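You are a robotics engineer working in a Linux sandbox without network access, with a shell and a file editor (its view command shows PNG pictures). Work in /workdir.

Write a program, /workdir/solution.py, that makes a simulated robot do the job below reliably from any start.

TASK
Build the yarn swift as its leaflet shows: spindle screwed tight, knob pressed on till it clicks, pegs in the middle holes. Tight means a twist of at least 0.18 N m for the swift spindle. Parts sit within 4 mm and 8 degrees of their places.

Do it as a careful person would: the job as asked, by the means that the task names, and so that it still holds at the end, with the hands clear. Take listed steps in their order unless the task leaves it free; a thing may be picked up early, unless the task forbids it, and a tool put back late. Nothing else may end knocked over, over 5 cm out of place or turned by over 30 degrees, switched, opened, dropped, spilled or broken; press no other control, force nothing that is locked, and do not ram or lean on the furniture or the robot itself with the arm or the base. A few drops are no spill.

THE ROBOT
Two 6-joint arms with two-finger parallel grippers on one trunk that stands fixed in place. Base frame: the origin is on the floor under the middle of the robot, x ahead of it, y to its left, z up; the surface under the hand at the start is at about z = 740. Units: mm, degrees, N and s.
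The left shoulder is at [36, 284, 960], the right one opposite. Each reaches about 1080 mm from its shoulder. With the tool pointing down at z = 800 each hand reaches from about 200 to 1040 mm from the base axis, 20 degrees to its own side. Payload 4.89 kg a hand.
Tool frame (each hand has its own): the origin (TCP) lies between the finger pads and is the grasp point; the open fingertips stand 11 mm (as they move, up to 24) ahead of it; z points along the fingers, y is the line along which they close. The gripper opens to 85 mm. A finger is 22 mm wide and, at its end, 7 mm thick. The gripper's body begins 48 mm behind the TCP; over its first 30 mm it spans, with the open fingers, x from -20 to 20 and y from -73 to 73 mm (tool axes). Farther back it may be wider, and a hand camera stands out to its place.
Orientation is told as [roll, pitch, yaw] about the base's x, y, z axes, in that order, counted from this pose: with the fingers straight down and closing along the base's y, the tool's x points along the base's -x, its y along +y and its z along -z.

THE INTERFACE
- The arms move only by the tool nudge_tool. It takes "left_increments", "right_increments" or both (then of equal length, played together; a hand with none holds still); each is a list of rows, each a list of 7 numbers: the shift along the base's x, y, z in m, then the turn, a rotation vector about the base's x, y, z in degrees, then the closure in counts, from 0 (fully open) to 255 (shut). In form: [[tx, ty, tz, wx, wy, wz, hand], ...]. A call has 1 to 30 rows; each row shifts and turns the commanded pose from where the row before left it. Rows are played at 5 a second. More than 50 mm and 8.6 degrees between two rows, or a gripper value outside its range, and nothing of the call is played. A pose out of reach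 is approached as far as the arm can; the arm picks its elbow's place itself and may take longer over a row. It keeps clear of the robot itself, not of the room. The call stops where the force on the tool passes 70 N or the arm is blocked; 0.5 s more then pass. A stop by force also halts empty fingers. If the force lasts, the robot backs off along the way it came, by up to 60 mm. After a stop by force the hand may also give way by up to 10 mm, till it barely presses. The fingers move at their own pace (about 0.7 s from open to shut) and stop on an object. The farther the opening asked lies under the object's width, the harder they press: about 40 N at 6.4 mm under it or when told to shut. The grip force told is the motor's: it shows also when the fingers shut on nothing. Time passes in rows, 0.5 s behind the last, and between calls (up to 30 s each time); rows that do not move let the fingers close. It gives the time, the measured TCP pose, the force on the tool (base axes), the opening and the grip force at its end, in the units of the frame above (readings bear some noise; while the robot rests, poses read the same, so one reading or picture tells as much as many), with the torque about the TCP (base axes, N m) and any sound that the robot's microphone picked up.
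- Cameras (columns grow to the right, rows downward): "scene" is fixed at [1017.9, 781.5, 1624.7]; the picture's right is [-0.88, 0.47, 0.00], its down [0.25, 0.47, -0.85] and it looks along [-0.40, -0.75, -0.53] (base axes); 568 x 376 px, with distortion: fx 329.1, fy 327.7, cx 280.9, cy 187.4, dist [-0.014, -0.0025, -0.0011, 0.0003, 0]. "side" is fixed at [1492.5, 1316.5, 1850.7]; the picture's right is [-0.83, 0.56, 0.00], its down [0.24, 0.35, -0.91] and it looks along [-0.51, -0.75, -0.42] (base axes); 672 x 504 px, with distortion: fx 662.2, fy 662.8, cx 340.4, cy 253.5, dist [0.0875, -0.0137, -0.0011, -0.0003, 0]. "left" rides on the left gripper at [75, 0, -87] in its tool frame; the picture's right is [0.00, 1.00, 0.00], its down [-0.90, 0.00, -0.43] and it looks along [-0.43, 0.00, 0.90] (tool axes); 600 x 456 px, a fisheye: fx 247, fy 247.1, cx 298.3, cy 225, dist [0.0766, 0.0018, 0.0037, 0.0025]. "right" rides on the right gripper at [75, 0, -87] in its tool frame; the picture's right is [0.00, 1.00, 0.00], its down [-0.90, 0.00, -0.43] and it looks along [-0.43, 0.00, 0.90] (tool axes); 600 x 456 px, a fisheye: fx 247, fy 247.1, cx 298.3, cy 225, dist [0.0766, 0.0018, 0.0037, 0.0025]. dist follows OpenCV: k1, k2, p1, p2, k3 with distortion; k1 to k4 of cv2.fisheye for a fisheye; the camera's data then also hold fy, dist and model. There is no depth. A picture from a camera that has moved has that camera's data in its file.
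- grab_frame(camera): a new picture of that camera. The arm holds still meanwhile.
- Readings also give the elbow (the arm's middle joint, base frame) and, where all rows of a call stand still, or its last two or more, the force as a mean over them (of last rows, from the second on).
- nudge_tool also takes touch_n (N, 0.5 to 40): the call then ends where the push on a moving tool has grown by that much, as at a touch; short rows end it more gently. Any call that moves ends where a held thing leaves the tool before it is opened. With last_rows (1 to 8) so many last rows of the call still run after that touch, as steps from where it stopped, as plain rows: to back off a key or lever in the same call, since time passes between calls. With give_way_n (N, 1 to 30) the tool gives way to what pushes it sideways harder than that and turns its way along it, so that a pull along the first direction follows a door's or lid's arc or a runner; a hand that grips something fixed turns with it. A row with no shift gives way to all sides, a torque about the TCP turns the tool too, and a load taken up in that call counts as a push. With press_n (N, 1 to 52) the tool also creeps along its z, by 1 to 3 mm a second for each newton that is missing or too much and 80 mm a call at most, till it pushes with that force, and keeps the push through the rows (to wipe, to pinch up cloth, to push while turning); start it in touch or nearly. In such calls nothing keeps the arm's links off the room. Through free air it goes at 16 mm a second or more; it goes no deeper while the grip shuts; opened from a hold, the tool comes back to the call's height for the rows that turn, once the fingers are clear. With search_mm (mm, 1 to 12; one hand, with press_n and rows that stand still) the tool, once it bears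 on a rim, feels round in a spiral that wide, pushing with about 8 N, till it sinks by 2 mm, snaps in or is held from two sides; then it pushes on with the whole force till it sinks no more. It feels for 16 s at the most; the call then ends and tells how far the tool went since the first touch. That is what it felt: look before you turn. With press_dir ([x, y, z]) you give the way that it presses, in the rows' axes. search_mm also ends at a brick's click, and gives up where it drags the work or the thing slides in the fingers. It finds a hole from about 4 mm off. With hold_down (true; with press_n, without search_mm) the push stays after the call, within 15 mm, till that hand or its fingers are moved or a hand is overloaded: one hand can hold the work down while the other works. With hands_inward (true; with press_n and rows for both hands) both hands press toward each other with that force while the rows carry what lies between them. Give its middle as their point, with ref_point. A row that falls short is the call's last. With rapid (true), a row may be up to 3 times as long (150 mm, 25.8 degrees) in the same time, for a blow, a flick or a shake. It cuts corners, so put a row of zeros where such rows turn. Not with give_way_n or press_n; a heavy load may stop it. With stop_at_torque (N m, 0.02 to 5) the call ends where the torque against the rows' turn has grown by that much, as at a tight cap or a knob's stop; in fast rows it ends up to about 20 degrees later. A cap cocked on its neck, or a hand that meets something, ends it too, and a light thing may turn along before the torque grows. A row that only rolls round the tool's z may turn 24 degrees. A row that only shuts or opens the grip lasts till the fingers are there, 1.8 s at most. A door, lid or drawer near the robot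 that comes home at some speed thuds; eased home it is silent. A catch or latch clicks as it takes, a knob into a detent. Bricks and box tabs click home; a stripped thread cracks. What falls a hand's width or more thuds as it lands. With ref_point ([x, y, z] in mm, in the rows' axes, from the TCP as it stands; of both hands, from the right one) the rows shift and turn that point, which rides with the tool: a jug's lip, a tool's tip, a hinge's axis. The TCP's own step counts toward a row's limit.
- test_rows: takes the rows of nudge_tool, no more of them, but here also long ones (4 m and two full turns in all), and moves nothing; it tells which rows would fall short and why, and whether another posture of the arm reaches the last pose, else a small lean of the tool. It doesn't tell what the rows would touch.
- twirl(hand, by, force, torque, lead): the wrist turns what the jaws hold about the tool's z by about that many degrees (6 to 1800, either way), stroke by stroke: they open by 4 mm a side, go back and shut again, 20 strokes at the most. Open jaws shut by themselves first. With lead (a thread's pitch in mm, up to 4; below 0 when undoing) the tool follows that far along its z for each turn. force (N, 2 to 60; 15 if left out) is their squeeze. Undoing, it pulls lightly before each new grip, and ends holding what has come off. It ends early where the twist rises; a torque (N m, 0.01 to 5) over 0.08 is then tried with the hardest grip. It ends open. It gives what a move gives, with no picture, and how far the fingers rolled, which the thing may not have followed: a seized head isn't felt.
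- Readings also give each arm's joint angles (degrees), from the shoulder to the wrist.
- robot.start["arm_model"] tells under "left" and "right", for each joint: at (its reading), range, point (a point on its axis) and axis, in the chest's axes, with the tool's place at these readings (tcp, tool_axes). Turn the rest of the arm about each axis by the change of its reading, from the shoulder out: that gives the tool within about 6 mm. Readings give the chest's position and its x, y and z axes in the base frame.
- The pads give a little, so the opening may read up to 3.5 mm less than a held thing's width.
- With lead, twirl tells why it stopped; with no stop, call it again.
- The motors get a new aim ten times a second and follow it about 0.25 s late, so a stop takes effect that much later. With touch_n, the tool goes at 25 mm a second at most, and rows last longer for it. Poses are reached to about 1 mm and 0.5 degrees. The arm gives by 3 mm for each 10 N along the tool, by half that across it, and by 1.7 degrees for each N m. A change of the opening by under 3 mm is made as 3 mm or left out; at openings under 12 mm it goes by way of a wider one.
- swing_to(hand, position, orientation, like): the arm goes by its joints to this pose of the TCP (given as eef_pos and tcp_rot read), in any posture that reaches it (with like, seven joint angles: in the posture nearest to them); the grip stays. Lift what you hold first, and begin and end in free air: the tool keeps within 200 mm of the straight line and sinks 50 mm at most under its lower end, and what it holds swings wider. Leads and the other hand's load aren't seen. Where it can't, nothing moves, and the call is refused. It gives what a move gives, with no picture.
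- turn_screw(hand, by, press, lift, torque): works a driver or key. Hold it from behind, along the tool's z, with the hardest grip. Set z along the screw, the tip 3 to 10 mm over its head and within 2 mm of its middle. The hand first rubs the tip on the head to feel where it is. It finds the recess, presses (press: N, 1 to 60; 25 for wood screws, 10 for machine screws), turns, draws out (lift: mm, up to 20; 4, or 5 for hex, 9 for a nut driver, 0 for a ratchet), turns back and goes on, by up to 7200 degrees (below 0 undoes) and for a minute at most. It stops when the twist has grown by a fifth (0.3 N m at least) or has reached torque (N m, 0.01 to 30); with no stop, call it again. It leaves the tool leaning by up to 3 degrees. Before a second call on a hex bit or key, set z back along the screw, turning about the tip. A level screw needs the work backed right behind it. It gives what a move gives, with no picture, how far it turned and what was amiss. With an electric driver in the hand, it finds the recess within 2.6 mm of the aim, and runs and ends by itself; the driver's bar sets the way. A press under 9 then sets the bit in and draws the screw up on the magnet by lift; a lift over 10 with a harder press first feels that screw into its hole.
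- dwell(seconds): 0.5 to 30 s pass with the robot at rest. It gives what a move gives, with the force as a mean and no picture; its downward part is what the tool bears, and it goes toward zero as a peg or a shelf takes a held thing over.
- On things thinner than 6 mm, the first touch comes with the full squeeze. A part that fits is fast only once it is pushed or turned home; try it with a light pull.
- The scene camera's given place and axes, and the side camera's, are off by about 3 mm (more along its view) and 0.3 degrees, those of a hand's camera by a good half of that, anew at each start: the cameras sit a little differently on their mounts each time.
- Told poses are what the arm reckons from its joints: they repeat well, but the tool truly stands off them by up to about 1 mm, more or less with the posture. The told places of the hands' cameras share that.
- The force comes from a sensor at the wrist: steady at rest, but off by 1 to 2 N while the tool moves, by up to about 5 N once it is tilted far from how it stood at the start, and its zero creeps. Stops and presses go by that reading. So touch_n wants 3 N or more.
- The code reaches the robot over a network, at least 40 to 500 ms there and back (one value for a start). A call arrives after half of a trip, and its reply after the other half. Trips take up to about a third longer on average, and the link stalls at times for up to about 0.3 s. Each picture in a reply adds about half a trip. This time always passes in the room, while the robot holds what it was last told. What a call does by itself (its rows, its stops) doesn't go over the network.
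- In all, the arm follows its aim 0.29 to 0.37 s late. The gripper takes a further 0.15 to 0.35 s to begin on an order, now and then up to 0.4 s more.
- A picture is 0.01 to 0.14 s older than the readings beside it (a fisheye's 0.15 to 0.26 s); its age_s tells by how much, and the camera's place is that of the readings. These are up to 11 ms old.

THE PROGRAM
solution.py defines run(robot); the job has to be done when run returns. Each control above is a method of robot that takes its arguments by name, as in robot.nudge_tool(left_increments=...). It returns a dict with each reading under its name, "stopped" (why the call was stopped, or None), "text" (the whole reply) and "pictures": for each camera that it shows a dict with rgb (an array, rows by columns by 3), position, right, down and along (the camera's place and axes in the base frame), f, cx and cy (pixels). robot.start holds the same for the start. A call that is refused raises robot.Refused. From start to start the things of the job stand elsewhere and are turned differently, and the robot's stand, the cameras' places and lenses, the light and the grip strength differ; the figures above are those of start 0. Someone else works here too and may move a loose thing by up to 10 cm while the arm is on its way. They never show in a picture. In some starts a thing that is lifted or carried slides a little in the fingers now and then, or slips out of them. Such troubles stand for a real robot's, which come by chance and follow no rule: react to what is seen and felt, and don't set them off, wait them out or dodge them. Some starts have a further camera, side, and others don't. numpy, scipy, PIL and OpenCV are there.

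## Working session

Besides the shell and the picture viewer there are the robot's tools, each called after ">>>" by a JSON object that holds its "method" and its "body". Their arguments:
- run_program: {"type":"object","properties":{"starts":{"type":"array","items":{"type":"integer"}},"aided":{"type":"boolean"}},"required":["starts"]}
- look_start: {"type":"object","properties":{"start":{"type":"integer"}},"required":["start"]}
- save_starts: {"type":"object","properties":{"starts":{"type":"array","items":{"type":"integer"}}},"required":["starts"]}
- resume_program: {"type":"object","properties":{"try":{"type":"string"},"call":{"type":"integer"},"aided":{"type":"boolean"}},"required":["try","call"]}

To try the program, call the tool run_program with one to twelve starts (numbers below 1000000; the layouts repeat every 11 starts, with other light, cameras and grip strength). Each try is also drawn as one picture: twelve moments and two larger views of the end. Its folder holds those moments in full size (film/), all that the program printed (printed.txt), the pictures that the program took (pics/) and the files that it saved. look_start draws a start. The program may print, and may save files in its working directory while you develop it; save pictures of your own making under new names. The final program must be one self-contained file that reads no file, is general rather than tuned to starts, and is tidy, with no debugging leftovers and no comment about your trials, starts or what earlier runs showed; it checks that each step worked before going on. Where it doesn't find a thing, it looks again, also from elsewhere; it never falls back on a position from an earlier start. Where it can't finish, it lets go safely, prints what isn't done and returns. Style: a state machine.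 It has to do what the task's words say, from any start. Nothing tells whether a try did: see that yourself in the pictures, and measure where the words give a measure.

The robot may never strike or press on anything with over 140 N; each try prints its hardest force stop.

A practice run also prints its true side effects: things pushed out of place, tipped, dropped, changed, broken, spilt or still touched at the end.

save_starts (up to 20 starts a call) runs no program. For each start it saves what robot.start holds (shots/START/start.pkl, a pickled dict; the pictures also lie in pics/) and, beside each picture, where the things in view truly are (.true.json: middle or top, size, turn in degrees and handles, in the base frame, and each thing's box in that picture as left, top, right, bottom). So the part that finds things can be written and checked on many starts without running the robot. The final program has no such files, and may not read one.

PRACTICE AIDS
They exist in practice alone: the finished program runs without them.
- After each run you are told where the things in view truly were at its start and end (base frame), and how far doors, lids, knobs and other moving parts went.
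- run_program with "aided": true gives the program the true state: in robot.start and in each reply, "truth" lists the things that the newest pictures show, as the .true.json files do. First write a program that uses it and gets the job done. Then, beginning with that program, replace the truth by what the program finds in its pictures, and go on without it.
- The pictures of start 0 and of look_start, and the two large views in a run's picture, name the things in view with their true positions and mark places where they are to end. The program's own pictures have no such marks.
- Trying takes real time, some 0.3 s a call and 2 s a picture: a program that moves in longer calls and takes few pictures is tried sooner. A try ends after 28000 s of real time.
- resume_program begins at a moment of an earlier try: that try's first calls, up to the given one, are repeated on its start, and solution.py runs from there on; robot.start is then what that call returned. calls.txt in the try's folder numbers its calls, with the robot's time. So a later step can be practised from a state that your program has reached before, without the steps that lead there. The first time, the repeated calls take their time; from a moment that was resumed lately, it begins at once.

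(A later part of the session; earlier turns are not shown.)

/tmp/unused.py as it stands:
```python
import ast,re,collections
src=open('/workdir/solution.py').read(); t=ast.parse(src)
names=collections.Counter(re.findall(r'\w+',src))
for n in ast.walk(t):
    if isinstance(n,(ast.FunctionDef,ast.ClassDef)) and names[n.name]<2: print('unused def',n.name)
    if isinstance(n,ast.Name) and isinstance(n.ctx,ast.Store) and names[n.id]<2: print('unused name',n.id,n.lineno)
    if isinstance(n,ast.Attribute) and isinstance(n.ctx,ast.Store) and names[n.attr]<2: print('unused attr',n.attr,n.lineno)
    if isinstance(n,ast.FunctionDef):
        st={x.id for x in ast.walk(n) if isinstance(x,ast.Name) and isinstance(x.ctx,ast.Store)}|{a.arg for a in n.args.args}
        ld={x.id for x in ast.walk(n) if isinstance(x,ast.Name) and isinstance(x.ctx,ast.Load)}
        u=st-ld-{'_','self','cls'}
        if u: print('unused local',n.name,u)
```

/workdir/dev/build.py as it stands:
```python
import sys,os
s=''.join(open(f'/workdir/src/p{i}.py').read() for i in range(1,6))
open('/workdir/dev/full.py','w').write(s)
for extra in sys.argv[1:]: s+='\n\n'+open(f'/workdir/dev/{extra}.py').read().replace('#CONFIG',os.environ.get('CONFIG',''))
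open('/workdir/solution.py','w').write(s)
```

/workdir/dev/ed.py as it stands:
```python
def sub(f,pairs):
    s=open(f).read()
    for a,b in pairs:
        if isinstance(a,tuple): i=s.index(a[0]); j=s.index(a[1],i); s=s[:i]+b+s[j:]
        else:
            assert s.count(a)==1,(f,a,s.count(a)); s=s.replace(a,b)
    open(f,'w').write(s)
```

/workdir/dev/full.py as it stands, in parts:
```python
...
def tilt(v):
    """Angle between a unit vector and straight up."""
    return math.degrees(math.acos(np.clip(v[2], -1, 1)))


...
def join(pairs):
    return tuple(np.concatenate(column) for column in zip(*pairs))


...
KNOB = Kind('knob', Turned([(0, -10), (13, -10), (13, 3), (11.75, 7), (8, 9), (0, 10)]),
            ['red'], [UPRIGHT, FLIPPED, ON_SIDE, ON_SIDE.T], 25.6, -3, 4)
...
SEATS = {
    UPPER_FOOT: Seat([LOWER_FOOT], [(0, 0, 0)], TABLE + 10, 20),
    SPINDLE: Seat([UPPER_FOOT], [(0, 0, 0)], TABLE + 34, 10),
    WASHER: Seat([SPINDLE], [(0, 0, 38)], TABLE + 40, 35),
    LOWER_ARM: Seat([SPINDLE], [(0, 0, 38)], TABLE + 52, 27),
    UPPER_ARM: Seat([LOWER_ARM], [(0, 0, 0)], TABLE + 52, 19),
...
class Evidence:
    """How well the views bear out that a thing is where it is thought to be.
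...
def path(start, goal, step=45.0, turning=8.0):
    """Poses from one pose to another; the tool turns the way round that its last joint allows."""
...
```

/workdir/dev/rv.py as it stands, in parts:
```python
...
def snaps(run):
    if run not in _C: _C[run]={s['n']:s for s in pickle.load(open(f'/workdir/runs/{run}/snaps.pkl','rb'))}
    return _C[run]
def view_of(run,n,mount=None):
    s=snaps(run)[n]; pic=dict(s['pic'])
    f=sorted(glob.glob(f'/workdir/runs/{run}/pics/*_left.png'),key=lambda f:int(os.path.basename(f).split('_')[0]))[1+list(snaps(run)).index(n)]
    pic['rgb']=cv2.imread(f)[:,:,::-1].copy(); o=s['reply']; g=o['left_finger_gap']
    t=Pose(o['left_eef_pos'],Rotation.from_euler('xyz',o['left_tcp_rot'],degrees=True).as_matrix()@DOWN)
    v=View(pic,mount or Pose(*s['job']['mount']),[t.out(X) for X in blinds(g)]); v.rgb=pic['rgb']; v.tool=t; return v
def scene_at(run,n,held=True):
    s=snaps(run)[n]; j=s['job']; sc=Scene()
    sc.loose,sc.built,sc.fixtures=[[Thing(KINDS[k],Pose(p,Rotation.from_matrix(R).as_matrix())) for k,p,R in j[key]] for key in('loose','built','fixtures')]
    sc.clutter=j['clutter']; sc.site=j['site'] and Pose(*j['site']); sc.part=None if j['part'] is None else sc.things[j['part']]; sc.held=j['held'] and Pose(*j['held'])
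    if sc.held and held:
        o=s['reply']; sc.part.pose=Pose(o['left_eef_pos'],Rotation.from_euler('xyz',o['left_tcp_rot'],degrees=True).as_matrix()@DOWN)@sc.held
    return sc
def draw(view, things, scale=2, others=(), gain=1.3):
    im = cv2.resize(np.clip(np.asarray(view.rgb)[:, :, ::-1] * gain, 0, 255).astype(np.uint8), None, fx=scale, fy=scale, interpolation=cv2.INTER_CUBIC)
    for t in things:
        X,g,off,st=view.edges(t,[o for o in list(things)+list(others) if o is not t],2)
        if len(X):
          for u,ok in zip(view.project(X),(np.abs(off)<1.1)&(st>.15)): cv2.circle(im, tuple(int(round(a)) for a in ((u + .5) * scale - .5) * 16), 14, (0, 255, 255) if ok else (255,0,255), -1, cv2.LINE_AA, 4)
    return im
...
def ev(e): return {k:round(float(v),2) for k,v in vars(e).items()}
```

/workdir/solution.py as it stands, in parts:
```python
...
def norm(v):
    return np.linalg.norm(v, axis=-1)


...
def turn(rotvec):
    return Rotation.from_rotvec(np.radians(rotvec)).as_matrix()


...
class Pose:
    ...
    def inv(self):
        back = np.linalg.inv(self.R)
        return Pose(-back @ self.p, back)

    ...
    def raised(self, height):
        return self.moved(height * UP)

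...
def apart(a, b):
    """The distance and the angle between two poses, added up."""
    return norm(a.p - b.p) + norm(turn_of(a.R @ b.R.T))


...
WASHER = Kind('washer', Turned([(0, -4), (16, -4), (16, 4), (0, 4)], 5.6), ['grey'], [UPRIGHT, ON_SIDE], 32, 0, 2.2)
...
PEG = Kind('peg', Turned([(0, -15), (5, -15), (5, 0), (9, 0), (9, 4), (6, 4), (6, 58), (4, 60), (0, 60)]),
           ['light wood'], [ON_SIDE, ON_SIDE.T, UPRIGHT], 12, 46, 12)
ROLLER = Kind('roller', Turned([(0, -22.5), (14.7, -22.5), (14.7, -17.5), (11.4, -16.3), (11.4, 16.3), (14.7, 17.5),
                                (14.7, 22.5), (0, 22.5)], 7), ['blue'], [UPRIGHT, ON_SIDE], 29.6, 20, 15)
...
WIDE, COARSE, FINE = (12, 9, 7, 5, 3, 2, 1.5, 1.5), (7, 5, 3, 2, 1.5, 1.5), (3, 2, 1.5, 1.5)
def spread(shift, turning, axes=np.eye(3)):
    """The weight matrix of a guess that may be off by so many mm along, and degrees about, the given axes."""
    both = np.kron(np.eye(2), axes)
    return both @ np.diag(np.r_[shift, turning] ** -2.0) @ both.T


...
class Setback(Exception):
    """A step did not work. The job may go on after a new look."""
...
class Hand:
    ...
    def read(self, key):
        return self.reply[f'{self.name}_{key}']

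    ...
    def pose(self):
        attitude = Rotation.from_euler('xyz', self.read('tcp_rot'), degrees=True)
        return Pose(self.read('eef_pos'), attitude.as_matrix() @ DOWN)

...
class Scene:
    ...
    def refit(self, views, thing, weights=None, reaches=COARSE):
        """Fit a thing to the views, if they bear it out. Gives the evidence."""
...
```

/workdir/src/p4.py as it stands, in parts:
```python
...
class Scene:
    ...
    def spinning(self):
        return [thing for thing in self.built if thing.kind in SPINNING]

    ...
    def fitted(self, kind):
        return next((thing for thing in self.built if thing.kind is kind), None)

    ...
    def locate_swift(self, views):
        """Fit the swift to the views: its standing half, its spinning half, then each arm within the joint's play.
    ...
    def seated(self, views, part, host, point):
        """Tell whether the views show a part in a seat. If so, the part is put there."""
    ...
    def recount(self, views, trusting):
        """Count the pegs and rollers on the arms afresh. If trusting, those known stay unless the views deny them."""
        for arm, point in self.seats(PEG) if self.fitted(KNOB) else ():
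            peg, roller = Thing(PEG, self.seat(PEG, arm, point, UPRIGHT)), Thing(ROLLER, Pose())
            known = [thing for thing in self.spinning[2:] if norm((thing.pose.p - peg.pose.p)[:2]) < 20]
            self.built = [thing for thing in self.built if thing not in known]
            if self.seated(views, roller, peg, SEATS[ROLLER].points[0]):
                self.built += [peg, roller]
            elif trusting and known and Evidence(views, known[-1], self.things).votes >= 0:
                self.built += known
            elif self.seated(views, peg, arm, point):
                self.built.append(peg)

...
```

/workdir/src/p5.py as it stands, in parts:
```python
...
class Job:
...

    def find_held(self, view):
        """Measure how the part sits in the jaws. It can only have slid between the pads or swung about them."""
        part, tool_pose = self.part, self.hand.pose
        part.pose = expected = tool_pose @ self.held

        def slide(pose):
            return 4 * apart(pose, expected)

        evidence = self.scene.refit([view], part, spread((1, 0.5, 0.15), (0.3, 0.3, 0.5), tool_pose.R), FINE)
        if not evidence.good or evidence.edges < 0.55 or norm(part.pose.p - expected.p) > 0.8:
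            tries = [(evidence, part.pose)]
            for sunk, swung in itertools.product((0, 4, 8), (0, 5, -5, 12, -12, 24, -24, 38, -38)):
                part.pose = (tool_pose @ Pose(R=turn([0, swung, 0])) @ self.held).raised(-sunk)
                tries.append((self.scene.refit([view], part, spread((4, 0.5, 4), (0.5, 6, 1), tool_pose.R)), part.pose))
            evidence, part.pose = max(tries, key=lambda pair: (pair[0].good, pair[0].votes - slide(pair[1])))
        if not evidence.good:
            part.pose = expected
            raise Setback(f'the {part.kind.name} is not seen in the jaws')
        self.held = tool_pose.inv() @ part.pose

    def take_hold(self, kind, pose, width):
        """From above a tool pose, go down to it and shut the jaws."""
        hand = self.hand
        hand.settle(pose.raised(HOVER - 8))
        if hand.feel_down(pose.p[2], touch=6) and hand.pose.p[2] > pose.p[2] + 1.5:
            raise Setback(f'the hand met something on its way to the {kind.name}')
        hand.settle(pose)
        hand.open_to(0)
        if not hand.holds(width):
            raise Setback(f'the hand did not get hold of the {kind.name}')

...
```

```bash
cd /workdir; python3 - <<'EOF'
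exec(open('dev/ed.py').read())
sub('src/p5.py',[
(("    def find_held(self, view):","    def take_hold(self"),
'''    def find_held(self, view):
        """Measure how the part sits in the jaws. It can only have slid between the pads or swung about them."""
        scene, part, tool_pose = self.scene, self.part, self.hand.pose
        part.pose = expected = tool_pose @ self.held

        def slide(pose):
            return 4 * apart(pose, expected)

        evidence = scene.refit([view], part, spread((1, 0.5, 0.15), (0.3, 0.3, 0.5), tool_pose.R), FINE)
        if part.kind in (WASHER, PEG, ROLLER) and not self.misses:  # these hang straight unless they are knocked
            steady = evidence.votes > 5 and evidence.colour > 0.4
        else:
            steady = evidence.good and evidence.edges > 0.55 and norm(part.pose.p - expected.p) < 0.8
        if not steady:
            tries = [(evidence, part.pose)]
            for sunk, swung in itertools.product((0, 4, 8), (0, 5, -5, 12, -12, 24, -24, 38, -38)):
                part.pose = (tool_pose @ Pose(R=turn([0, swung, 0])) @ self.held).raised(-sunk)
                tries.append((scene.refit([view], part, spread((4, 0.5, 4), (0.5, 6, 1), tool_pose.R)), part.pose))
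            evidence, part.pose = max(tries, key=lambda pair: (pair[0].good, pair[0].votes - slide(pair[1])))
            if not evidence.good:
                part.pose = expected
                raise Setback(f'the {part.kind.name} is not seen in the jaws')
        self.held = tool_pose.inv() @ part.pose

'''),
])
EOF
export OMP_NUM_THREADS=1; python3 dev/build.py; awk 'length>120' solution.py; python3 /tmp/unused.py; (python3 dev/dry.py 0 1 2 3 4 5 > /tmp/d1.txt 2>&1 &  python3 dev/dry.py 6 7 8 10 12 31 > /tmp/d2.txt 2>&1; wait); cat /tmp/d1.txt /tmp/d2.txt | cut -c1-200 | tail -50
```

```text
unused def __matmul__
unused local edges {'eye'}
unused local edges {'eye'}
unused local plan_drag {'roll'}
   Drag upper arm [1051.3  -76.6] [-70.2  26.3   0. ]
  shift upper arm  [1030.3  -50.2] -> [860. -48.] spare 16 lean 42 roll 116 117 reach 18 186 room 14.0 0.3s
The yarn swift is built.
start 0 moves 17 time 867 pics 103 cpu 21
  shift spindle    [ 452.8 -141.2] -> [ 428. -144.] spare 16 lean 0 roll -60 -57 reach 243 245 room 14.0 0.6s
   Drag upper arm [1030.3   47.5] [-72.8  18.2   0. ]
  shift upper arm  [1013.9   60.7] -> [872.  48.] spare 16 lean 42 roll 94 81 reach 10 100 room 14.0 0.5s
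The yarn swift is built.
start 1 moves 18 time 898 pics 108 cpu 23
  shift roller     [651.8 -63.7] -> [ 620. -108.] spare 16 lean 0 roll -1 3 reach 160 155 room 14.0 1.4s
  shift upper arm  [964.  -19.1] -> [908.   0.] spare 16 lean 42 roll 90 89 reach 11 70 room 14.0 0.4s
The yarn swift is built.
start 2 moves 17 time 848 pics 100 cpu 25
  shift upper arm  [991.5  27. ] -> [908.  48.] spare 16 lean 42 roll 92 77 reach 11 43 room 14.0 0.4s
The yarn swift is built.
start 3 moves 16 time 831 pics 95 cpu 19
  shift spindle    [410.2 -92. ] -> [416. -60.] spare 16 lean 25 roll -61 4 reach 388 436 room 12.9 2.2s
  shift upper arm  [978.4  -2.8] -> [848.  72.] spare 16 lean 42 roll 100 93 reach 15 158 room 14.0 0.4s
The yarn swift is built.
start 4 moves 16 time 825 pics 95 cpu 22
  shift spindle    [ 469.5 -166. ] -> [ 452. -180.] spare 16 lean 0 roll -74 -72 reach 212 208 room 14.0 0.6s
The yarn swift is built.
start 5 moves 16 time 806 pics 95 cpu 19
  shift roller     [ 574.8 -160.6] -> [ 536. -240.] spare 16 lean 0 roll -7 0 reach 149 111 room 14.0 1.3s
   Drag upper arm [1054.4  -53.5] [-70.8  24.7   0. ]
  shift upper arm  [1034.6  -29.4] -> [812. -48.] spare 16 lean 42 roll 112 101 reach 12 183 room 14.0 0.4s
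The yarn swift is built.
start 6 moves 18 time 889 pics 108 cpu 24
  shift roller     [681.7 -50.6] -> [ 548. -132.] spare 16 lean 0 roll -3 8 reach 145 188 room 14.0 1.4s
  shift roller     [608.1 -90.3] -> [ 548. -204.] spare 16 lean 0 roll 3 12 reach 176 132 room 13.8 1.5s
  shift spindle    [ 658.  -230.7] -> [ 680. -180.] spare 16 lean 0 roll -2 -95 reach 42 63 room 14.0 1.4s
   Drag upper arm [ 962.3 -131.9] [-68.   31.6   0. ]
The yarn swift is built.
start 7 moves 19 time 985 pics 113 cpu 29
  shift spindle    [ 368.6 -142.5] -> [ 356. -144.] spare 16 lean 0 roll -60 -28 reach 287 282 room 13.7 0.9s
   Drag upper arm [977.9  41.9] [-72.3  19.8   0. ]
The yarn swift is built.
start 8 moves 17 time 870 pics 103 cpu 22
   Drag upper arm [1005.4   72.2] [-73.   17.2   0. ]
The yarn swift is built.
start 10 moves 16 time 845 pics 98 cpu 19
  shift spindle    [ 446.1 -135.4] -> [ 428. -156.] spare 16 lean 0 roll -58 -55 reach 251 237 room 14.0 0.6s
   Drag upper arm [1022.9   53.4] [-72.8  17.9   0. ]
  shift upper arm  [1006.6   66.3] -> [860.  48.] spare 16 lean 42 roll 97 85 reach 8 109 room 14.0 0.4s
The yarn swift is built.
start 12 moves 18 time 885 pics 108 cpu 20
  shift spindle    [ 561.3 -163.5] -> [ 560. -180.] spare 16 lean 0 roll -67 54 reach 157 141 room 14.0 2.0s
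   Drag upper arm [972.   14.2] [-71.8  21.7   0. ]
The yarn swift is built.
start 31 moves 17 time 865 pics 103 cpu 21
```

```bash
cd /workdir; cat > /tmp/t40.py <<'EOF'
exec(open('/workdir/dev/rv.py').read())
half=int(sys.argv[1]); k=0
for d in sorted(glob.glob('/workdir/runs/0*')):
    run=os.path.basename(d)
    if run[:3]<'023' or not os.path.exists(d+'/snaps.pkl'): continue
    k+=1
    if k%2!=half: continue
    S=snaps(run); ns=list(S); i=0
    while i<len(ns):
        st=S[ns[i]]['state']; j=i
        while j<len(ns) and S[ns[j]]['state']==st: j+=1
        if st in('inspect','survey') and j-i>=3:
            grp=ns[i:i+(3 if st=='inspect' else 6)]
            try: sc=scene_at(run,grp[-1],held=False)
            except Exception as e: i=j; continue
            if sc.fitted(KNOB):
                views=[view_of(run,n) for n in grp]; before=[t.kind.name[0] for t in sc.spinning[2:]]
                ok=sc.locate_swift(views); sc.recount(views,st=='survey')
                T=S[grp[-1]]['truth'] or []
                tp=sum(1 for x in T if 'swift peg' in x['name'] and abs(x['centre'][2]-822.5)<4); tr=sum(1 for x in T if 'roller' in x['name'] and abs(x['centre'][2]-826.5)<4)
                a=[t.kind.name[0] for t in sc.spinning[2:]]
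                print(run,grp[0],st,ok,'before',before.count('p'),before.count('r'),'after',a.count('p'),a.count('r'),'truth',tp,tr,'' if (a.count('p'),a.count('r'))==(tp,tr) or not T else '<<<<')
        i=j
EOF
export OMP_NUM_THREADS=1; python3 /tmp/t40.py 0 > /tmp/a0.txt 2>&1 & python3 /tmp/t40.py 1 > /tmp/a1.txt 2>&1; wait; sort /tmp/a0.txt /tmp/a1.txt | awk '{print}' | cut -c1-110
```

```text
           ~~~~~~~^^^^^^^
    views=[view_of(run,n) for n in grp]; before=[t.kind.name[0] for t in sc.spinning[2:]]
  File "/tmp/t40.py", line 17, in <module>
  File "<string>", line 12, in view_of
023_start100 507 survey True before 0 0 after 1 0 truth 1 0 
023_start100 576 survey True before 2 0 after 3 0 truth 3 0 
023_start100 725 inspect True before 4 4 after 4 4 truth 4 4 
023_start101 361 survey True before 0 0 after 1 0 truth 1 0 
023_start101 609 inspect True before 4 4 after 4 4 truth 4 4 
023_start102 369 survey True before 0 0 after 0 0 truth 0 0 
023_start102 611 inspect True before 4 4 after 4 4 truth 4 4 
023_start103 548 inspect True before 4 4 after 4 4 truth 4 4 
023_start104 563 inspect True before 4 4 after 4 4 truth 4 4 
023_start105 468 survey True before 1 0 after 2 0 truth 2 0 
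023_start105 737 inspect True before 4 4 after 4 4 truth 4 4 
023_start106 624 inspect True before 4 4 after 4 4 truth 4 4 
023_start107 561 inspect True before 4 4 after 4 4 truth 4 4 
024_start113 476 survey True before 0 0 after 0 0 truth 0 0 
024_start113 538 survey True before 1 0 after 1 0 truth 1 0 
024_start113 689 survey True before 4 1 after 4 1 truth 4 1 
024_start113 723 survey True before 4 1 after 4 1 truth 4 1 
024_start113 824 inspect True before 4 4 after 4 4 truth 4 4 
025_start115 488 survey True before 1 0 after 1 0 truth 1 0 
025_start115 568 survey True before 3 0 after 3 0 truth 3 0 
025_start115 725 survey True before 3 0 after 3 0 truth 3 0 
025_start116 576 survey True before 1 0 after 2 0 truth 2 0 
025_start117 1029 inspect True before 4 4 after 4 4 truth 3 3 <<<<
025_start117 1038 survey True before 3 3 after 4 4 truth 3 3 <<<<
025_start117 1138 survey True before 3 3 after 3 3 truth 3 3 
025_start117 1232 inspect True before 4 4 after 4 4 truth 4 4 
025_start117 1253 inspect True before 4 4 after 4 4 truth 4 4 
025_start117 1262 survey True before 3 3 after 4 4 truth 4 4 
025_start117 1286 survey True before 0 0 after 4 4 truth 4 4 
025_start117 454 survey True before 0 0 after 0 0 truth 0 0 
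025_start117 501 survey True before 0 0 after 1 0 truth 1 0 
025_start117 541 survey True before 1 0 after 1 0 truth 1 0 
025_start117 687 survey True before 4 0 after 4 0 truth 4 0 
025_start117 748 survey True before 4 0 after 4 0 truth 4 0 
025_start117 804 survey True before 4 0 after 3 0 truth 3 0 
025_start117 834 survey True before 3 0 after 3 0 truth 3 0 
025_start117 864 survey True before 3 0 after 3 0 truth 3 0 
025_start117 894 survey True before 3 0 after 3 0 truth 3 0 
025_start118 1026 survey True before 3 0 after 3 0 truth 3 0 
025_start118 1050 survey True before 3 0 after 3 0 truth 3 0 
025_start118 1080 survey True before 3 0 after 3 0 truth 3 0 
025_start118 1110 survey True before 3 0 after 3 0 truth 3 0 
025_start118 589 survey True before 0 0 after 0 0 truth 0 0 
025_start118 689 survey True before 2 0 after 2 0 truth 2 0 
025_start118 771 survey True before 2 0 after 3 0 truth 3 0 
025_start118 795 survey True before 3 0 after 3 0 truth 3 0 
025_start118 828 survey True before 3 0 after 3 0 truth 3 0 
025_start118 858 survey True before 3 0 after 3 0 truth 3 0 
025_start118 882 survey True before 3 0 after 3 0 truth 3 0 
025_start118 912 survey True before 3 0 after 3 0 truth 3 0 
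025_start118 942 survey True before 3 0 after 3 0 truth 3 0 
025_start118 966 survey True before 3 0 after 3 0 truth 3 0 
025_start118 996 survey True before 3 0 after 3 0 truth 3 0 
025_start119 466 survey True before 0 0 after 0 0 truth 0 0 
025_start119 487 survey True before 0 0 after 0 0 truth 0 0 
025_start119 508 survey True before 0 0 after 0 0 truth 0 0 
025_start119 547 survey True before 0 0 after 0 0 truth 0 0 
025_start119 568 survey True before 0 0 after 0 0 truth 0 0 
025_start119 589 survey True before 0 0 after 0 0 truth 0 0 
025_start119 610 survey True before 0 0 after 0 0 truth 0 0 
026_start120 563 inspect True before 4 4 after 4 4 truth 4 4 
026_start121 408 survey True before 0 0 after 1 0 truth 1 0 
026_start121 606 inspect True before 4 4 after 4 4 truth 4 4 
026_start121 630 inspect True before 4 4 after 4 4 truth 4 4 
026_start122 618 survey True before 1 0 after 2 0 truth 2 0 
026_start122 713 survey True before 4 0 after 4 0 truth 4 0 
026_start122 840 inspect True before 4 4 after 4 4 truth 4 4 
026_start123 570 inspect True before 4 4 after 4 4 truth 4 4 
026_start124 370 survey True before 0 0 after 1 0 truth 1 0 
026_start124 581 inspect True before 4 4 after 4 4 truth 4 4 
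026_start125 504 inspect True before 4 4 after 4 4 truth 4 4 
026_start126 538 inspect True before 4 4 after 4 4 truth 4 4 
026_start127 591 inspect True before 4 4 after 4 4 truth 4 4 
027_start128 638 survey True before 1 0 after 1 0 truth 1 0 
027_start128 723 survey True before 3 0 after 3 0 truth 3 0 
027_start128 753 survey True before 3 0 after 3 0 truth 3 0 
027_start128 873 survey True before 3 0 after 3 0 truth 3 0 
027_start128 897 survey True before 3 0 after 3 0 truth 3 0 
027_start128 918 survey True before 3 0 after 3 0 truth 3 0 
027_start128 939 survey True before 3 0 after 3 0 truth 3 0 
027_start130 1013 inspect True before 4 4 after 4 4 truth 4 4 
027_start130 1036 inspect True before 4 4 after 4 4 truth 4 4 
027_start130 589 survey True before 0 0 after 1 0 truth 1 0 
027_start130 737 survey True before 4 1 after 4 1 truth 4 1 
027_start130 897 survey True before 4 3 after 4 3 truth 4 3 
027_start131 463 survey True before 2 0 after 2 0 truth 2 0 
027_start131 527 survey True before 3 0 after 3 0 truth 3 0 
027_start131 675 survey True before 4 3 after 4 3 truth 4 3 
027_start131 718 inspect True before 4 4 after 4 4 truth 4 4 
027_start133 594 survey True before 3 0 after 3 0 truth 3 0 
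027_start133 618 survey True before 3 0 after 3 0 truth 3 0 
027_start133 648 survey True before 3 0 after 3 0 truth 3 0 
027_start133 669 survey True before 3 0 after 3 0 truth 3 0 
027_start133 699 survey True before 3 0 after 3 0 truth 3 0 
027_start133 729 survey True before 3 0 after 3 0 truth 3 0 
027_start133 759 survey True before 3 0 after 3 0 truth 3 0 
027_start133 789 survey True before 3 0 after 3 0 truth 3 0 
027_start133 810 survey True before 3 0 after 3 0 truth 3 0 
027_start133 840 survey True before 3 0 after 3 0 truth 3 0 
027_start133 870 survey True before 3 0 after 3 0 truth 3 0 
027_start133 900 survey True before 3 0 after 3 0 truth 3 0 
027_start133 930 survey True before 3 0 after 3 0 truth 3 0 
030_start128 1018 survey False before 3 0 after 0 0 truth 3 0 <<<<
030_start128 1085 survey False before 3 0 after 0 0 truth 4 0 <<<<
030_start128 1211 inspect True before 4 4 after 3 3 truth 4 4 <<<<
030_start128 873 survey False before 3 0 after 0 0 truth 3 0 <<<<
030_start128 924 survey False before 3 0 after 0 0 truth 3 0 <<<<
030_start128 951 survey False before 3 0 after 0 0 truth 3 0 <<<<
030_start128 982 survey False before 3 0 after 0 0 truth 3 0 <<<<
032_start137 522 inspect True before 4 4 after 4 4 truth 4 4 
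032_start137 543 inspect True before 4 4 after 4 4 truth 4 4 
037_start146 581 inspect True before 4 4 after 4 4 truth 4 4 
037_start149 657 survey True before 4 2 after 4 2 truth 4 2 
037_start149 755 inspect True before 4 4 after 4 4 truth 4 4 
037_start151 562 survey True before 4 3 after 4 3 truth 4 3 
037_start151 640 survey False before 4 3 after 0 0 truth 3 3 <<<<
037_start151 684 survey False before 3 2 after 0 0 truth 2 1 <<<<
037_start151 850 survey True before 2 1 after 3 1 truth 3 1 
037_start151 880 survey True before 3 1 after 3 1 truth 3 1 
IndexError: list index out of range
Traceback (most recent call last):
```

```bash
cd /workdir; cat > /tmp/t41.py <<'EOF'
exec(open('/workdir/dev/rv.py').read())
run='025_start117'; S=snaps(run); ns=list(S); i=ns.index(1029); grp=ns[i:i+3]
sc=scene_at(run,grp[-1],held=False); views=[view_of(run,n) for n in grp]
print(sc.locate_swift(views)); sc.recount(views,False)
for t in sc.built: print(t.kind.name,t.pose.p,round(tilt(t.pose.R[:,2]),1),round(t.pose.yaw,1),ev(Evidence(views,t,sc.things)))
for x in S[grp[-1]]['truth']: print(x['name'],x['centre'],x.get('tilt'),x.get('yaw'))
cv2.imwrite('/tmp/v.png',np.hstack([draw(v,sc.built,1) for v in views]))
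EOF
python3 /tmp/t41.py
```

```text
True
lower foot [687.  -38.7 749.8] 0.0 44.0 {'shown': 1.85, 'colour': 0.75, 'bare': 0.0, 'edges': 0.89, 'votes': 257.0, 'good': 1.0}
upper foot [687.3 -39.  750.1] 179.8 134.1 {'shown': 1.84, 'colour': 0.88, 'bare': 0.0, 'edges': 0.86, 'votes': 249.0, 'good': 1.0}
spindle [686.6 -38.6 769.5] 0.2 -130.3 {'shown': 0.0, 'colour': 0.0, 'bare': 0.0, 'edges': 0.0, 'votes': 0.0, 'good': 0.0}
washer [686.6 -38.7 782.8] 0.5 27.6 {'shown': 0.0, 'colour': 0.0, 'bare': 0.0, 'edges': 0.0, 'votes': 0.0, 'good': 0.0}
lower arm [687.2 -39.  792. ] 1.0 107.6 {'shown': 1.7, 'colour': 0.74, 'bare': 0.01, 'edges': 0.86, 'votes': 423.0, 'good': 1.0}
upper arm [686.5 -38.8 792.6] 179.6 -163.1 {'shown': 1.74, 'colour': 0.84, 'bare': 0.01, 'edges': 0.91, 'votes': 504.0, 'good': 1.0}
knob [687.5 -39.3 819.2] 0.2 -2.5 {'shown': 3.0, 'colour': 0.99, 'bare': 0.0, 'edges': 0.65, 'votes': 58.0, 'good': 1.0}
peg [ 714.3 -124.8  800. ] 0.0 0.0 {'shown': 0.42, 'colour': 0.76, 'bare': 0.0, 'edges': 0.95, 'votes': 50.0, 'good': 1.0}
roller [ 714.7 -123.9  826.8] 0.4 0.0 {'shown': 2.39, 'colour': 0.99, 'bare': 0.0, 'edges': 0.79, 'votes': 210.0, 'good': 1.0}
peg [660.   46.8 800. ] 0.0 0.0 {'shown': 0.42, 'colour': 0.0, 'bare': 0.0, 'edges': 0.42, 'votes': -2.0, 'good': 0.0}
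roller [660.   45.2 825.8] 0.2 0.0 {'shown': 2.32, 'colour': 0.94, 'bare': 0.0, 'edges': 0.81, 'votes': 229.0, 'good': 1.0}
peg [772.6 -12.7 800. ] 0.0 0.0 {'shown': 0.42, 'colour': 0.74, 'bare': 0.0, 'edges': 0.81, 'votes': 45.0, 'good': 1.0}
roller [773.9 -13.  826.4] 0.3 0.0 {'shown': 2.39, 'colour': 0.97, 'bare': 0.0, 'edges': 0.88, 'votes': 271.0, 'good': 1.0}
peg [600.3 -65.  800. ] 0.0 0.0 {'shown': 0.42, 'colour': 0.67, 'bare': 0.0, 'edges': 0.95, 'votes': 53.0, 'good': 1.0}
roller [600.1 -66.  826.6] 0.5 0.0 {'shown': 2.37, 'colour': 0.99, 'bare': 0.0, 'edges': 0.75, 'votes': 216.0, 'good': 1.0}
lower swift foot [688.0, -38.0, 750.0] 0 44.0
upper swift foot [688.0, -38.0, 750.0] 0 -46.0
bearing washer [688.0, -38.0, 780.0] 0 -114.0
swift arm [688.0, -38.0, 792.0] 0 -72.0
swift arm [688.0, -38.0, 792.0] 180 17.0
swift peg [574.0, -42.0, 748.0] 93 -15.0
yarn roller [774.0, -12.0, 826.0] 0 -140.0
swift peg [715.0, -124.0, 822.0] 0 -164.0
yarn roller [601.0, -66.0, 826.0] 0 -104.0
swift peg [602.0, -65.0, 822.0] 0 -141.0
yarn roller [716.0, -123.0, 826.0] 0 76.0
swift peg [774.0, -12.0, 822.0] 0 -124.0
yarn roller [660.0, 46.0, 822.0] 0 3.0
swift spindle [688.0, -38.0, 777.0] 0 -109.0
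swift knob [688.0, -38.0, 814.0] 0 -34.0
peg block [461.0, -197.0, 753.0] 0 -174.0
```

```bash
cd /workdir; cat > /tmp/t42.py <<'EOF'
exec(open('/workdir/dev/rv.py').read())
half=int(sys.argv[1]); k=0
for d in sorted(glob.glob('/workdir/runs/0*')):
    run=os.path.basename(d)
    if run[:3]<'020' or not os.path.exists(d+'/snaps.pkl'): continue
    k+=1
    if k%2!=half: continue
    S=snaps(run); ns=list(S); i=0
    while i<len(ns):
        st=S[ns[i]]['state']; j=i
        while j<len(ns) and S[ns[j]]['state']==st: j+=1
        if st in('inspect','survey') and j-i>=3:
            grp=ns[i:i+(3 if st=='inspect' else 6)]
            try:
                sc=scene_at(run,grp[-1],held=False)
                if sc.fitted(ROLLER):
                    views=[view_of(run,n) for n in grp]
                    ok=sc.locate_swift(views); sc.recount(views,st=='survey'); sp=sc.spinning[2:]
                    print(run,grp[0],st,ok,' '.join('c%.2f/v%d/g%d'%(e.colour,e.votes,e.good) for a,b in zip(sp,sp[1:]) if b.kind is ROLLER for e in [Evidence(views,a,sc.things)]))
            except Exception as e: pass
        i=j
EOF
export OMP_NUM_THREADS=1; python3 /tmp/t42.py 0 > /tmp/a0.txt 2>&1 & python3 /tmp/t42.py 1 > /tmp/a1.txt 2>&1; wait; sort /tmp/a0.txt /tmp/a1.txt | cut -c1-110
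```

```text
020_start0 586 inspect True c0.72/v55/g1 c0.78/v42/g1 c0.57/v43/g1 c0.88/v53/g1
020_start1 526 survey True c0.48/v38/g1
020_start1 620 inspect True c0.73/v37/g1 c0.79/v48/g1 c0.82/v48/g1 c0.74/v23/g1
020_start3 537 inspect True c0.83/v50/g1 c0.69/v42/g1 c0.79/v55/g1 c0.78/v48/g1
020_start5 521 inspect True c0.73/v51/g1 c0.83/v53/g1 c0.78/v53/g1 c0.82/v45/g1
020_start7 650 inspect True c0.81/v50/g1 c0.76/v38/g1 c0.80/v53/g1 c0.84/v49/g1
021_start4 695 inspect True c0.00/v-29/g0 c0.78/v55/g1 c0.85/v47/g1 c0.88/v44/g1
023_start100 725 inspect True c0.88/v53/g1 c0.66/v18/g1 c0.85/v48/g1 c0.83/v55/g1
023_start101 609 inspect True c0.83/v53/g1 c0.74/v30/g1 c0.71/v55/g1 c0.67/v20/g1
023_start102 611 inspect True c0.76/v51/g1 c0.67/v46/g1 c0.80/v52/g1 c0.75/v25/g1
023_start103 548 inspect True c0.85/v53/g1 c0.75/v50/g1 c0.78/v52/g1 c0.82/v51/g1
023_start104 563 inspect True c0.83/v55/g1 c0.76/v50/g1 c0.85/v53/g1 c0.82/v50/g1
023_start105 737 inspect True c0.83/v53/g1 c0.80/v39/g1 c0.83/v54/g1 c0.87/v41/g1
023_start106 624 inspect True c0.84/v34/g1 c0.74/v45/g1 c0.84/v54/g1 c0.81/v49/g1
023_start107 561 inspect True c0.63/v56/g1 c0.80/v43/g1 c0.68/v52/g1 c0.73/v54/g1
024_start113 689 survey True c0.46/v55/g1
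024_start113 723 survey True c0.59/v29/g1
024_start113 824 inspect True c0.52/v42/g1 c0.84/v43/g1 c0.68/v42/g1 c0.69/v13/g1
025_start117 1029 inspect True c0.76/v50/g1 c0.00/v-2/g0 c0.74/v45/g1 c0.67/v53/g1
025_start117 1038 survey True c0.51/v54/g1 c0.00/v4/g0 c0.64/v49/g1 c0.58/v60/g1
025_start117 1138 survey True c0.44/v72/g1 c0.64/v68/g1 c0.56/v48/g1
025_start117 1232 inspect True c0.71/v46/g1 c0.77/v48/g1 c0.79/v50/g1 c0.69/v53/g1
025_start117 1253 inspect True c0.73/v53/g1 c0.76/v36/g1 c0.73/v50/g1 c0.68/v52/g1
025_start117 1262 survey True c0.60/v44/g1 c0.50/v52/g1 c0.60/v62/g1 c0.53/v48/g1
026_start120 563 inspect True c0.68/v45/g1 c0.74/v48/g1 c0.75/v49/g1 c0.78/v46/g1
026_start121 606 inspect True c0.76/v51/g1 c0.75/v51/g1 c0.78/v44/g1 c0.86/v51/g1
026_start121 630 inspect True c0.79/v51/g1 c0.80/v48/g1 c0.72/v45/g1 c0.84/v53/g1
026_start122 840 inspect True c0.70/v53/g1 c0.72/v35/g1 c0.80/v52/g1 c0.78/v44/g1
026_start123 570 inspect True c0.69/v54/g1 c0.82/v50/g1 c0.63/v54/g1 c0.80/v54/g1
026_start124 581 inspect True c0.79/v55/g1 c0.74/v54/g1 c0.78/v50/g1 c0.89/v53/g1
026_start125 504 inspect True c0.83/v52/g1 c0.75/v39/g1 c0.84/v53/g1 c0.71/v41/g1
026_start126 538 inspect True c0.85/v49/g1 c0.75/v46/g1 c0.80/v51/g1 c0.88/v51/g1
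026_start127 591 inspect True c0.82/v56/g1 c0.66/v53/g1 c0.78/v53/g1 c0.81/v51/g1
027_start130 1013 inspect True c0.63/v55/g1 c0.73/v53/g1 c0.72/v55/g1 c0.66/v25/g1
027_start130 1036 inspect True c0.66/v54/g1 c0.65/v54/g1 c0.61/v55/g1 c0.68/v36/g1
027_start130 737 survey True c0.51/v48/g1
027_start130 897 survey True c0.48/v46/g1 c0.63/v47/g1 c0.56/v63/g1
027_start131 675 survey True c0.60/v43/g1 c0.71/v63/g1 c0.75/v47/g1
027_start131 718 inspect True c0.73/v42/g1 c0.78/v41/g1 c0.78/v46/g1 c0.89/v54/g1
030_start128 1211 inspect True c0.86/v17/g1 c0.49/v19/g0 c0.54/v1/g1
032_start137 522 inspect True c0.77/v54/g1 c0.82/v45/g1 c0.78/v53/g1 c0.78/v48/g1
032_start137 543 inspect True c0.75/v56/g1 c0.86/v47/g1 c0.71/v48/g1 c0.82/v37/g1
037_start137 562 inspect True c0.78/v52/g1 c0.80/v51/g1 c0.79/v49/g1 c0.81/v53/g1
037_start146 581 inspect True c0.71/v52/g1 c0.86/v52/g1 c0.65/v54/g1 c0.86/v50/g1
037_start148 554 inspect True c0.68/v31/g1 c0.76/v46/g1 c0.71/v44/g1 c0.81/v53/g1
037_start149 657 survey True c0.69/v36/g1 c0.52/v48/g1
037_start149 755 inspect True c0.81/v51/g1 c0.66/v34/g1 c0.79/v53/g1 c0.87/v53/g1
037_start150 640 inspect True c0.77/v52/g1 c0.67/v41/g1 c0.83/v52/g1 c0.67/v53/g1
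037_start151 562 survey True c0.63/v61/g1 c0.49/v54/g1 c0.65/v75/g1
037_start151 640 survey False 
037_start151 684 survey False 
037_start151 850 survey True c0.57/v35/g1
037_start151 880 survey True c0.55/v50/g1
037_start152 595 inspect True c0.71/v55/g1 c0.71/v53/g1 c0.75/v56/g1 c0.77/v51/g1
```

```bash
cd /workdir; python3 - <<'EOF'
exec(open('dev/ed.py').read())
sub('src/p4.py',[
("""            if self.seated(views, roller, peg, SEATS[ROLLER].points[0]):
                self.built += [peg, roller]
""","""            topped = self.seated(views, roller, peg, SEATS[ROLLER].points[0])
            if topped and Evidence(views, peg, self.things + [roller]).colour > 0.25:
                self.built += [peg, roller]
"""),
("""            elif self.seated(views, peg, arm, point):
""","""            elif not topped and self.seated(views, peg, arm, point):
"""),
])
EOF
export OMP_NUM_THREADS=1; python3 dev/build.py; python3 /tmp/t41.py | head -16 | cut -c1-60; cat dev/dbg.py; cat dev/sm.py
```

```text
True
lower foot [687.  -38.7 749.8] 0.0 44.0 {'shown': 1.85, 'col
upper foot [687.3 -39.  750.1] 179.8 134.1 {'shown': 1.86, '
spindle [686.6 -38.6 769.5] 0.2 -130.3 {'shown': 0.0, 'colou
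washer [686.6 -38.7 782.8] 0.5 27.6 {'shown': 0.0, 'colour':
lower arm [687.2 -39.  792. ] 1.0 107.6 {'shown': 2.17, 'col
upper arm [686.5 -38.8 792.6] 179.6 -163.1 {'shown': 1.74, '
knob [687.5 -39.3 819.2] 0.2 -2.5 {'shown': 3.0, 'colour': 0
peg [ 714.3 -124.8  800. ] 0.0 0.0 {'shown': 0.42, 'colour':
roller [ 714.7 -123.9  826.8] 0.4 0.0 {'shown': 2.39, 'colou
peg [772.6 -12.7 800. ] 0.0 0.0 {'shown': 0.42, 'colour': 0.
roller [773.9 -13.  826.4] 0.3 0.0 {'shown': 2.39, 'colour':
peg [600.3 -65.  800. ] 0.0 0.0 {'shown': 0.42, 'colour': 0.
roller [600.1 -66.  826.6] 0.5 0.0 {'shown': 2.37, 'colour':
lower swift foot [688.0, -38.0, 750.0] 0 44.0
upper swift foot [688.0, -38.0, 750.0] 0 -46.0
# ---- development wrapper
import pickle, time, traceback
np.set_printoptions(precision=1, suppress=True, linewidth=200)
_L = open('log.txt', 'w')
_snaps = []
_DROPS, _SEED = {}, 0
#CONFIG
def log(*a):
    print(*a, file=_L, flush=True)
class _Proxy:
    def __init__(s, r):
        s.rng, s.dropped, s.entered, s.decided = np.random.default_rng(_SEED + int(abs(r.start['left_eef_pos'][0]) * 10)), [], 0, -1
        s.r, s.start, s.Refused, s.n, s.truth, s.last, s.job, s.state = r, r.start, r.Refused, 0, [], r.start, None, ''
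    def nudge_tool(s, **k):
        s.n += 1
        rows = k.get('left_increments', [])
        if s.state == 'carry' and len(rows) >= 7 and s.job.move.step and s.job.held is not None and rows[0][6] == 255 and s.decided != s.entered:
            s.decided = s.entered
            name = s.job.part.kind.name
            if s.rng.random() < _DROPS.get(name, 0) and s.dropped.count(name) < (2 if name in ('peg', 'roller') else 1):
                s.dropped.append(name)
                cut = int(s.rng.integers(3, len(rows) - 2)); c = 255 * (1 - (s.last['left_finger_gap'] + 12) / OPEN)
                s.r.nudge_tool(left_increments=rows[:cut] + [r[:6] + [c] for r in rows[cut:cut + 3]]); s.n += 1
                o = s.last = dict(s.r.nudge_tool(left_increments=[[0] * 6 + [255]] * 2)); o['stopped'] = 'TEST DROP'
                log(f"      TESTDROP #{s.n} {name} row {cut}/{len(rows)} at {(Pose(o['left_eef_pos'], s.job.hand.aim.R) @ s.job.held).p}")
                return o
        o = s.last = s.r.nudge_tool(**k)
        opts = {a: b for a, b in k.items() if 'increments' not in a and a != 'press_dir'}
        extra = [l for l in o['text'].split('\n') if not l.startswith(('left_', 'right_', 'chest', 't:', 'left joints', 'right joints'))]
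        tr = {x['name']: x['yaw'] for x in o.get('truth') or []}
        if s.state == 'screw' and 'swift spindle' in tr and 'upper swift foot' in tr: extra.append(f"rel {wrap(tr['swift spindle'] - tr['upper swift foot'])} foot {tr['upper swift foot']}")
        if opts or o['stopped'] or any('heard' in l for l in extra):
            log(f"      #{s.n} {o['t']} {opts} p {vec(*o['left_eef_pos'])} F {o['left_force']} M {o['left_moment']} gap {o['left_finger_gap']} | {' / '.join(e[:110] for e in extra)}")
        return o
    def grab_frame(s, **k):
        s.n += 1
        o = s.r.grab_frame(**k)
        s.truth = o.get('truth') or s.truth
        pic = o['pictures']['left']
        _snaps.append(dict(n=s.n, state=s.state, t=s.last['t'], pic={a: b for a, b in pic.items() if a != 'rgb'}, reply={a: b for a, b in s.last.items() if a.startswith('left')}, truth=s.truth, job=_state(s.job)))
        cv2.imwrite(f'v{s.n:04d}.png', np.asarray(pic['rgb'])[:, :, ::-1]) if _KEEP else None
        return o
_KEEP = False
def _state(j):
    d = lambda ts: [(t.kind.name, t.pose.p, t.pose.R) for t in ts]
    P = lambda p: p and (p.p, p.R)
    sc = j.scene
    return dict(loose=d(sc.loose), built=d(sc.built), fixtures=d(sc.fixtures), site=P(sc.site), mount=P(j.hand.mount), held=P(j.held), clutter=sc.clutter.astype(np.float32),
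                part=sc.things.index(j.part) if j.part in sc.things else None, twists=list(j.twists), screwed=j.screwed, presses=j.presses)
_KEY = {'lower foot': 'lower', 'upper foot': 'upper', 'lower arm': 'arm', 'upper arm': 'arm', 'peg block': 'block', 'peg': 'swift peg'}
def _err(t, truth):
    c = [x for x in truth if _KEY.get(t.kind.name, t.kind.name) in x['name']]
    if not c or t.kind is LEAFLET: return ''
    mid = t.pose.out((t.shape.skin.max(0) + t.shape.skin.min(0)) / 2)
    x = min(c, key=lambda x: norm(vec(*x['centre']) - mid) + (0 if t.kind.round else abs(wrap(t.pose.yaw - x['yaw'], 180))))
    return f"err {mid - x['centre']}" + (f" yaw {wrap(t.pose.yaw - x['yaw'], 180):.1f}" if not t.kind.round else '') + f" ttilt {x.get('tilt')}"
_refit = Scene.refit
def _refit2(self, views, thing, *a):
    before = thing.pose
    e = _refit(self, views, thing, *a)
    if thing is _J.part or not e.good and len(views) > 1 or a:
        log(f"      refit {thing.kind.name} {thing.pose.p} d {thing.pose.p - before.p} w {turn_of(thing.pose.R @ before.R.T)} shown {e.shown:.1f} col {e.colour:.2f} bare {e.bare:.2f} edges {e.edges:.2f} votes {e.votes} {'' if e.good else 'BAD'} {_err(thing, _J.robot.truth)}")
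    return e
Scene.refit = _refit2
_locate = Scene.locate_swift
def _locate2(self, views):
    before = [t.pose for t in self.built]
    ok = _locate(self, views)
    for i in {0, min(4, len(before) - 1) if len(before) > 4 else 0}:
        t = self.built[i]; e = Evidence(views, t, self.things)
        log(f"      swift {t.kind.name} {t.pose.p} yaw {t.pose.yaw:.1f} d {t.pose.p - before[i].p} w {turn_of(t.pose.R @ before[i].R.T)} edges {e.edges:.2f} {'' if ok else 'BAD'} {_err(t, _J.robot.truth)}")
    return ok
Scene.locate_swift = _locate2
_detect = Scene.detect
def _detect2(self, views):
    _detect(self, views); missing = self.missing
    log('      detect: missing', [k.name for k in missing], 'clutter', len(self.clutter), [(t.kind.name, t.pose.p.round().tolist(), round(tilt(t.pose.R[:, 2]))) for t in self.fixtures + self.loose])
    return missing
Scene.detect = _detect2
def _wrap(name):
    f = getattr(Job, name)
    def g(self):
        r = self.robot; r.state = name; r.entered += 1
        log(f"#{r.n} t={r.last['t']} {name} {self.part.kind.name if self.part else ''}")
        try:
            nxt = f(self)
        except Setback as e:
            log(f'   SETBACK #{r.n} in {name}: {e}'); raise
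        finally:
            pickle.dump(_snaps, open('snaps.pkl', 'wb'))
        if name in ('plan', 'inspect') and isinstance(self.move, Turning):
            log(f'      TURNING {self.move.angle:.1f} width {self.move.grip.width} at {self.move.grip.pose.p}')
        if name == 'plan' and isinstance(self.move, Move):
            m = self.move
            log(f"      {'FIT' if m.step else 'SHIFT'} {m.grip.source.p} -> {m.target.p} width {m.grip.width:.0f} spare {m.grip.spare} lean {tilt(-m.grip.pose.R[:, 2]):.0f} roll {Posture(m.grip.pose).roll:.0f}")
        if name == 'calibrate':
            log('      mount', np.round(self.hand.mount.p, 2).tolist(), np.round(turn_of(self.hand.mount.R), 2).tolist())
        if name == 'lower' and self.held:
            log('      high', (self.hand.pose @ self.held).p - self.move.target.p)
        if name == 'pick' and self.held:
            log('      gap', self.hand.gap, 'held', self.held.p)
        return nxt
    g.__name__ = name
    setattr(Job, name, g)
for _n in 'park survey look_closer calibrate choose examine plan drag pick carry align lower release count_in screw press_knob inspect turn_arms recover leave'.split():
    _wrap(_n)
def run(robot):
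    global _J
    p = _Proxy(robot); _J = p.job = Job(p)
    try:
        _J.run()
    except Exception:
        log(traceback.format_exc()); raise
    log('END', p.last['t'], p.n)
import sys,re,glob
for d in sorted(glob.glob(f'/workdir/runs/{sys.argv[1]}_*')):
    L=open(d+'/log.txt').read().split('\n'); print('==',d.split('/')[-1],L[-2][:60]); st=''; cnt=0; seen=set()
    for i,l in enumerate(L):
        if l.startswith('#'):
            if ' align ' in l and ' align ' in st: print('  realign',l)
            st=l; cnt=0
            if re.search(r' (drag|turn_arms|look_closer) ',l) and l.split()[2] not in seen: print('  ',l); seen.add(l.split()[2]) if 'closer' in l else 0
        elif 'SETBACK' in l:
            key=l.split(' in ',1)[1]
            if key not in seen or 'to be seen' not in l: print('  ',st,'|',l.strip()[:150])
            seen.add(key)
        elif 'SHIFT' in l or 'TURNING' in l or 'TESTDROP' in l: print('  ',st,l.strip())
        elif 'search_mm' in l: print('   search',st,re.findall(r'first touch: (\[.*?\])',l),l.split('|')[-1].split('/')[-1][-60:])
        elif 'Traceback' in l: print('\n'.join(L[i:]))
        elif l.strip().startswith('refit'):
            cnt+=1
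            if cnt==6 and ' align ' in st: print('   multistart',st)
```

```bash
cd /workdir; CONFIG="_DROPS={'peg':0.2,'roller':0.25};_SEED=11" python3 dev/build.py dbg; cp -r src src_038; tail -5 solution.py
```

```text
    try:
        _J.run()
    except Exception:
        log(traceback.format_exc()); raise
    log('END', p.last['t'], p.n)
```

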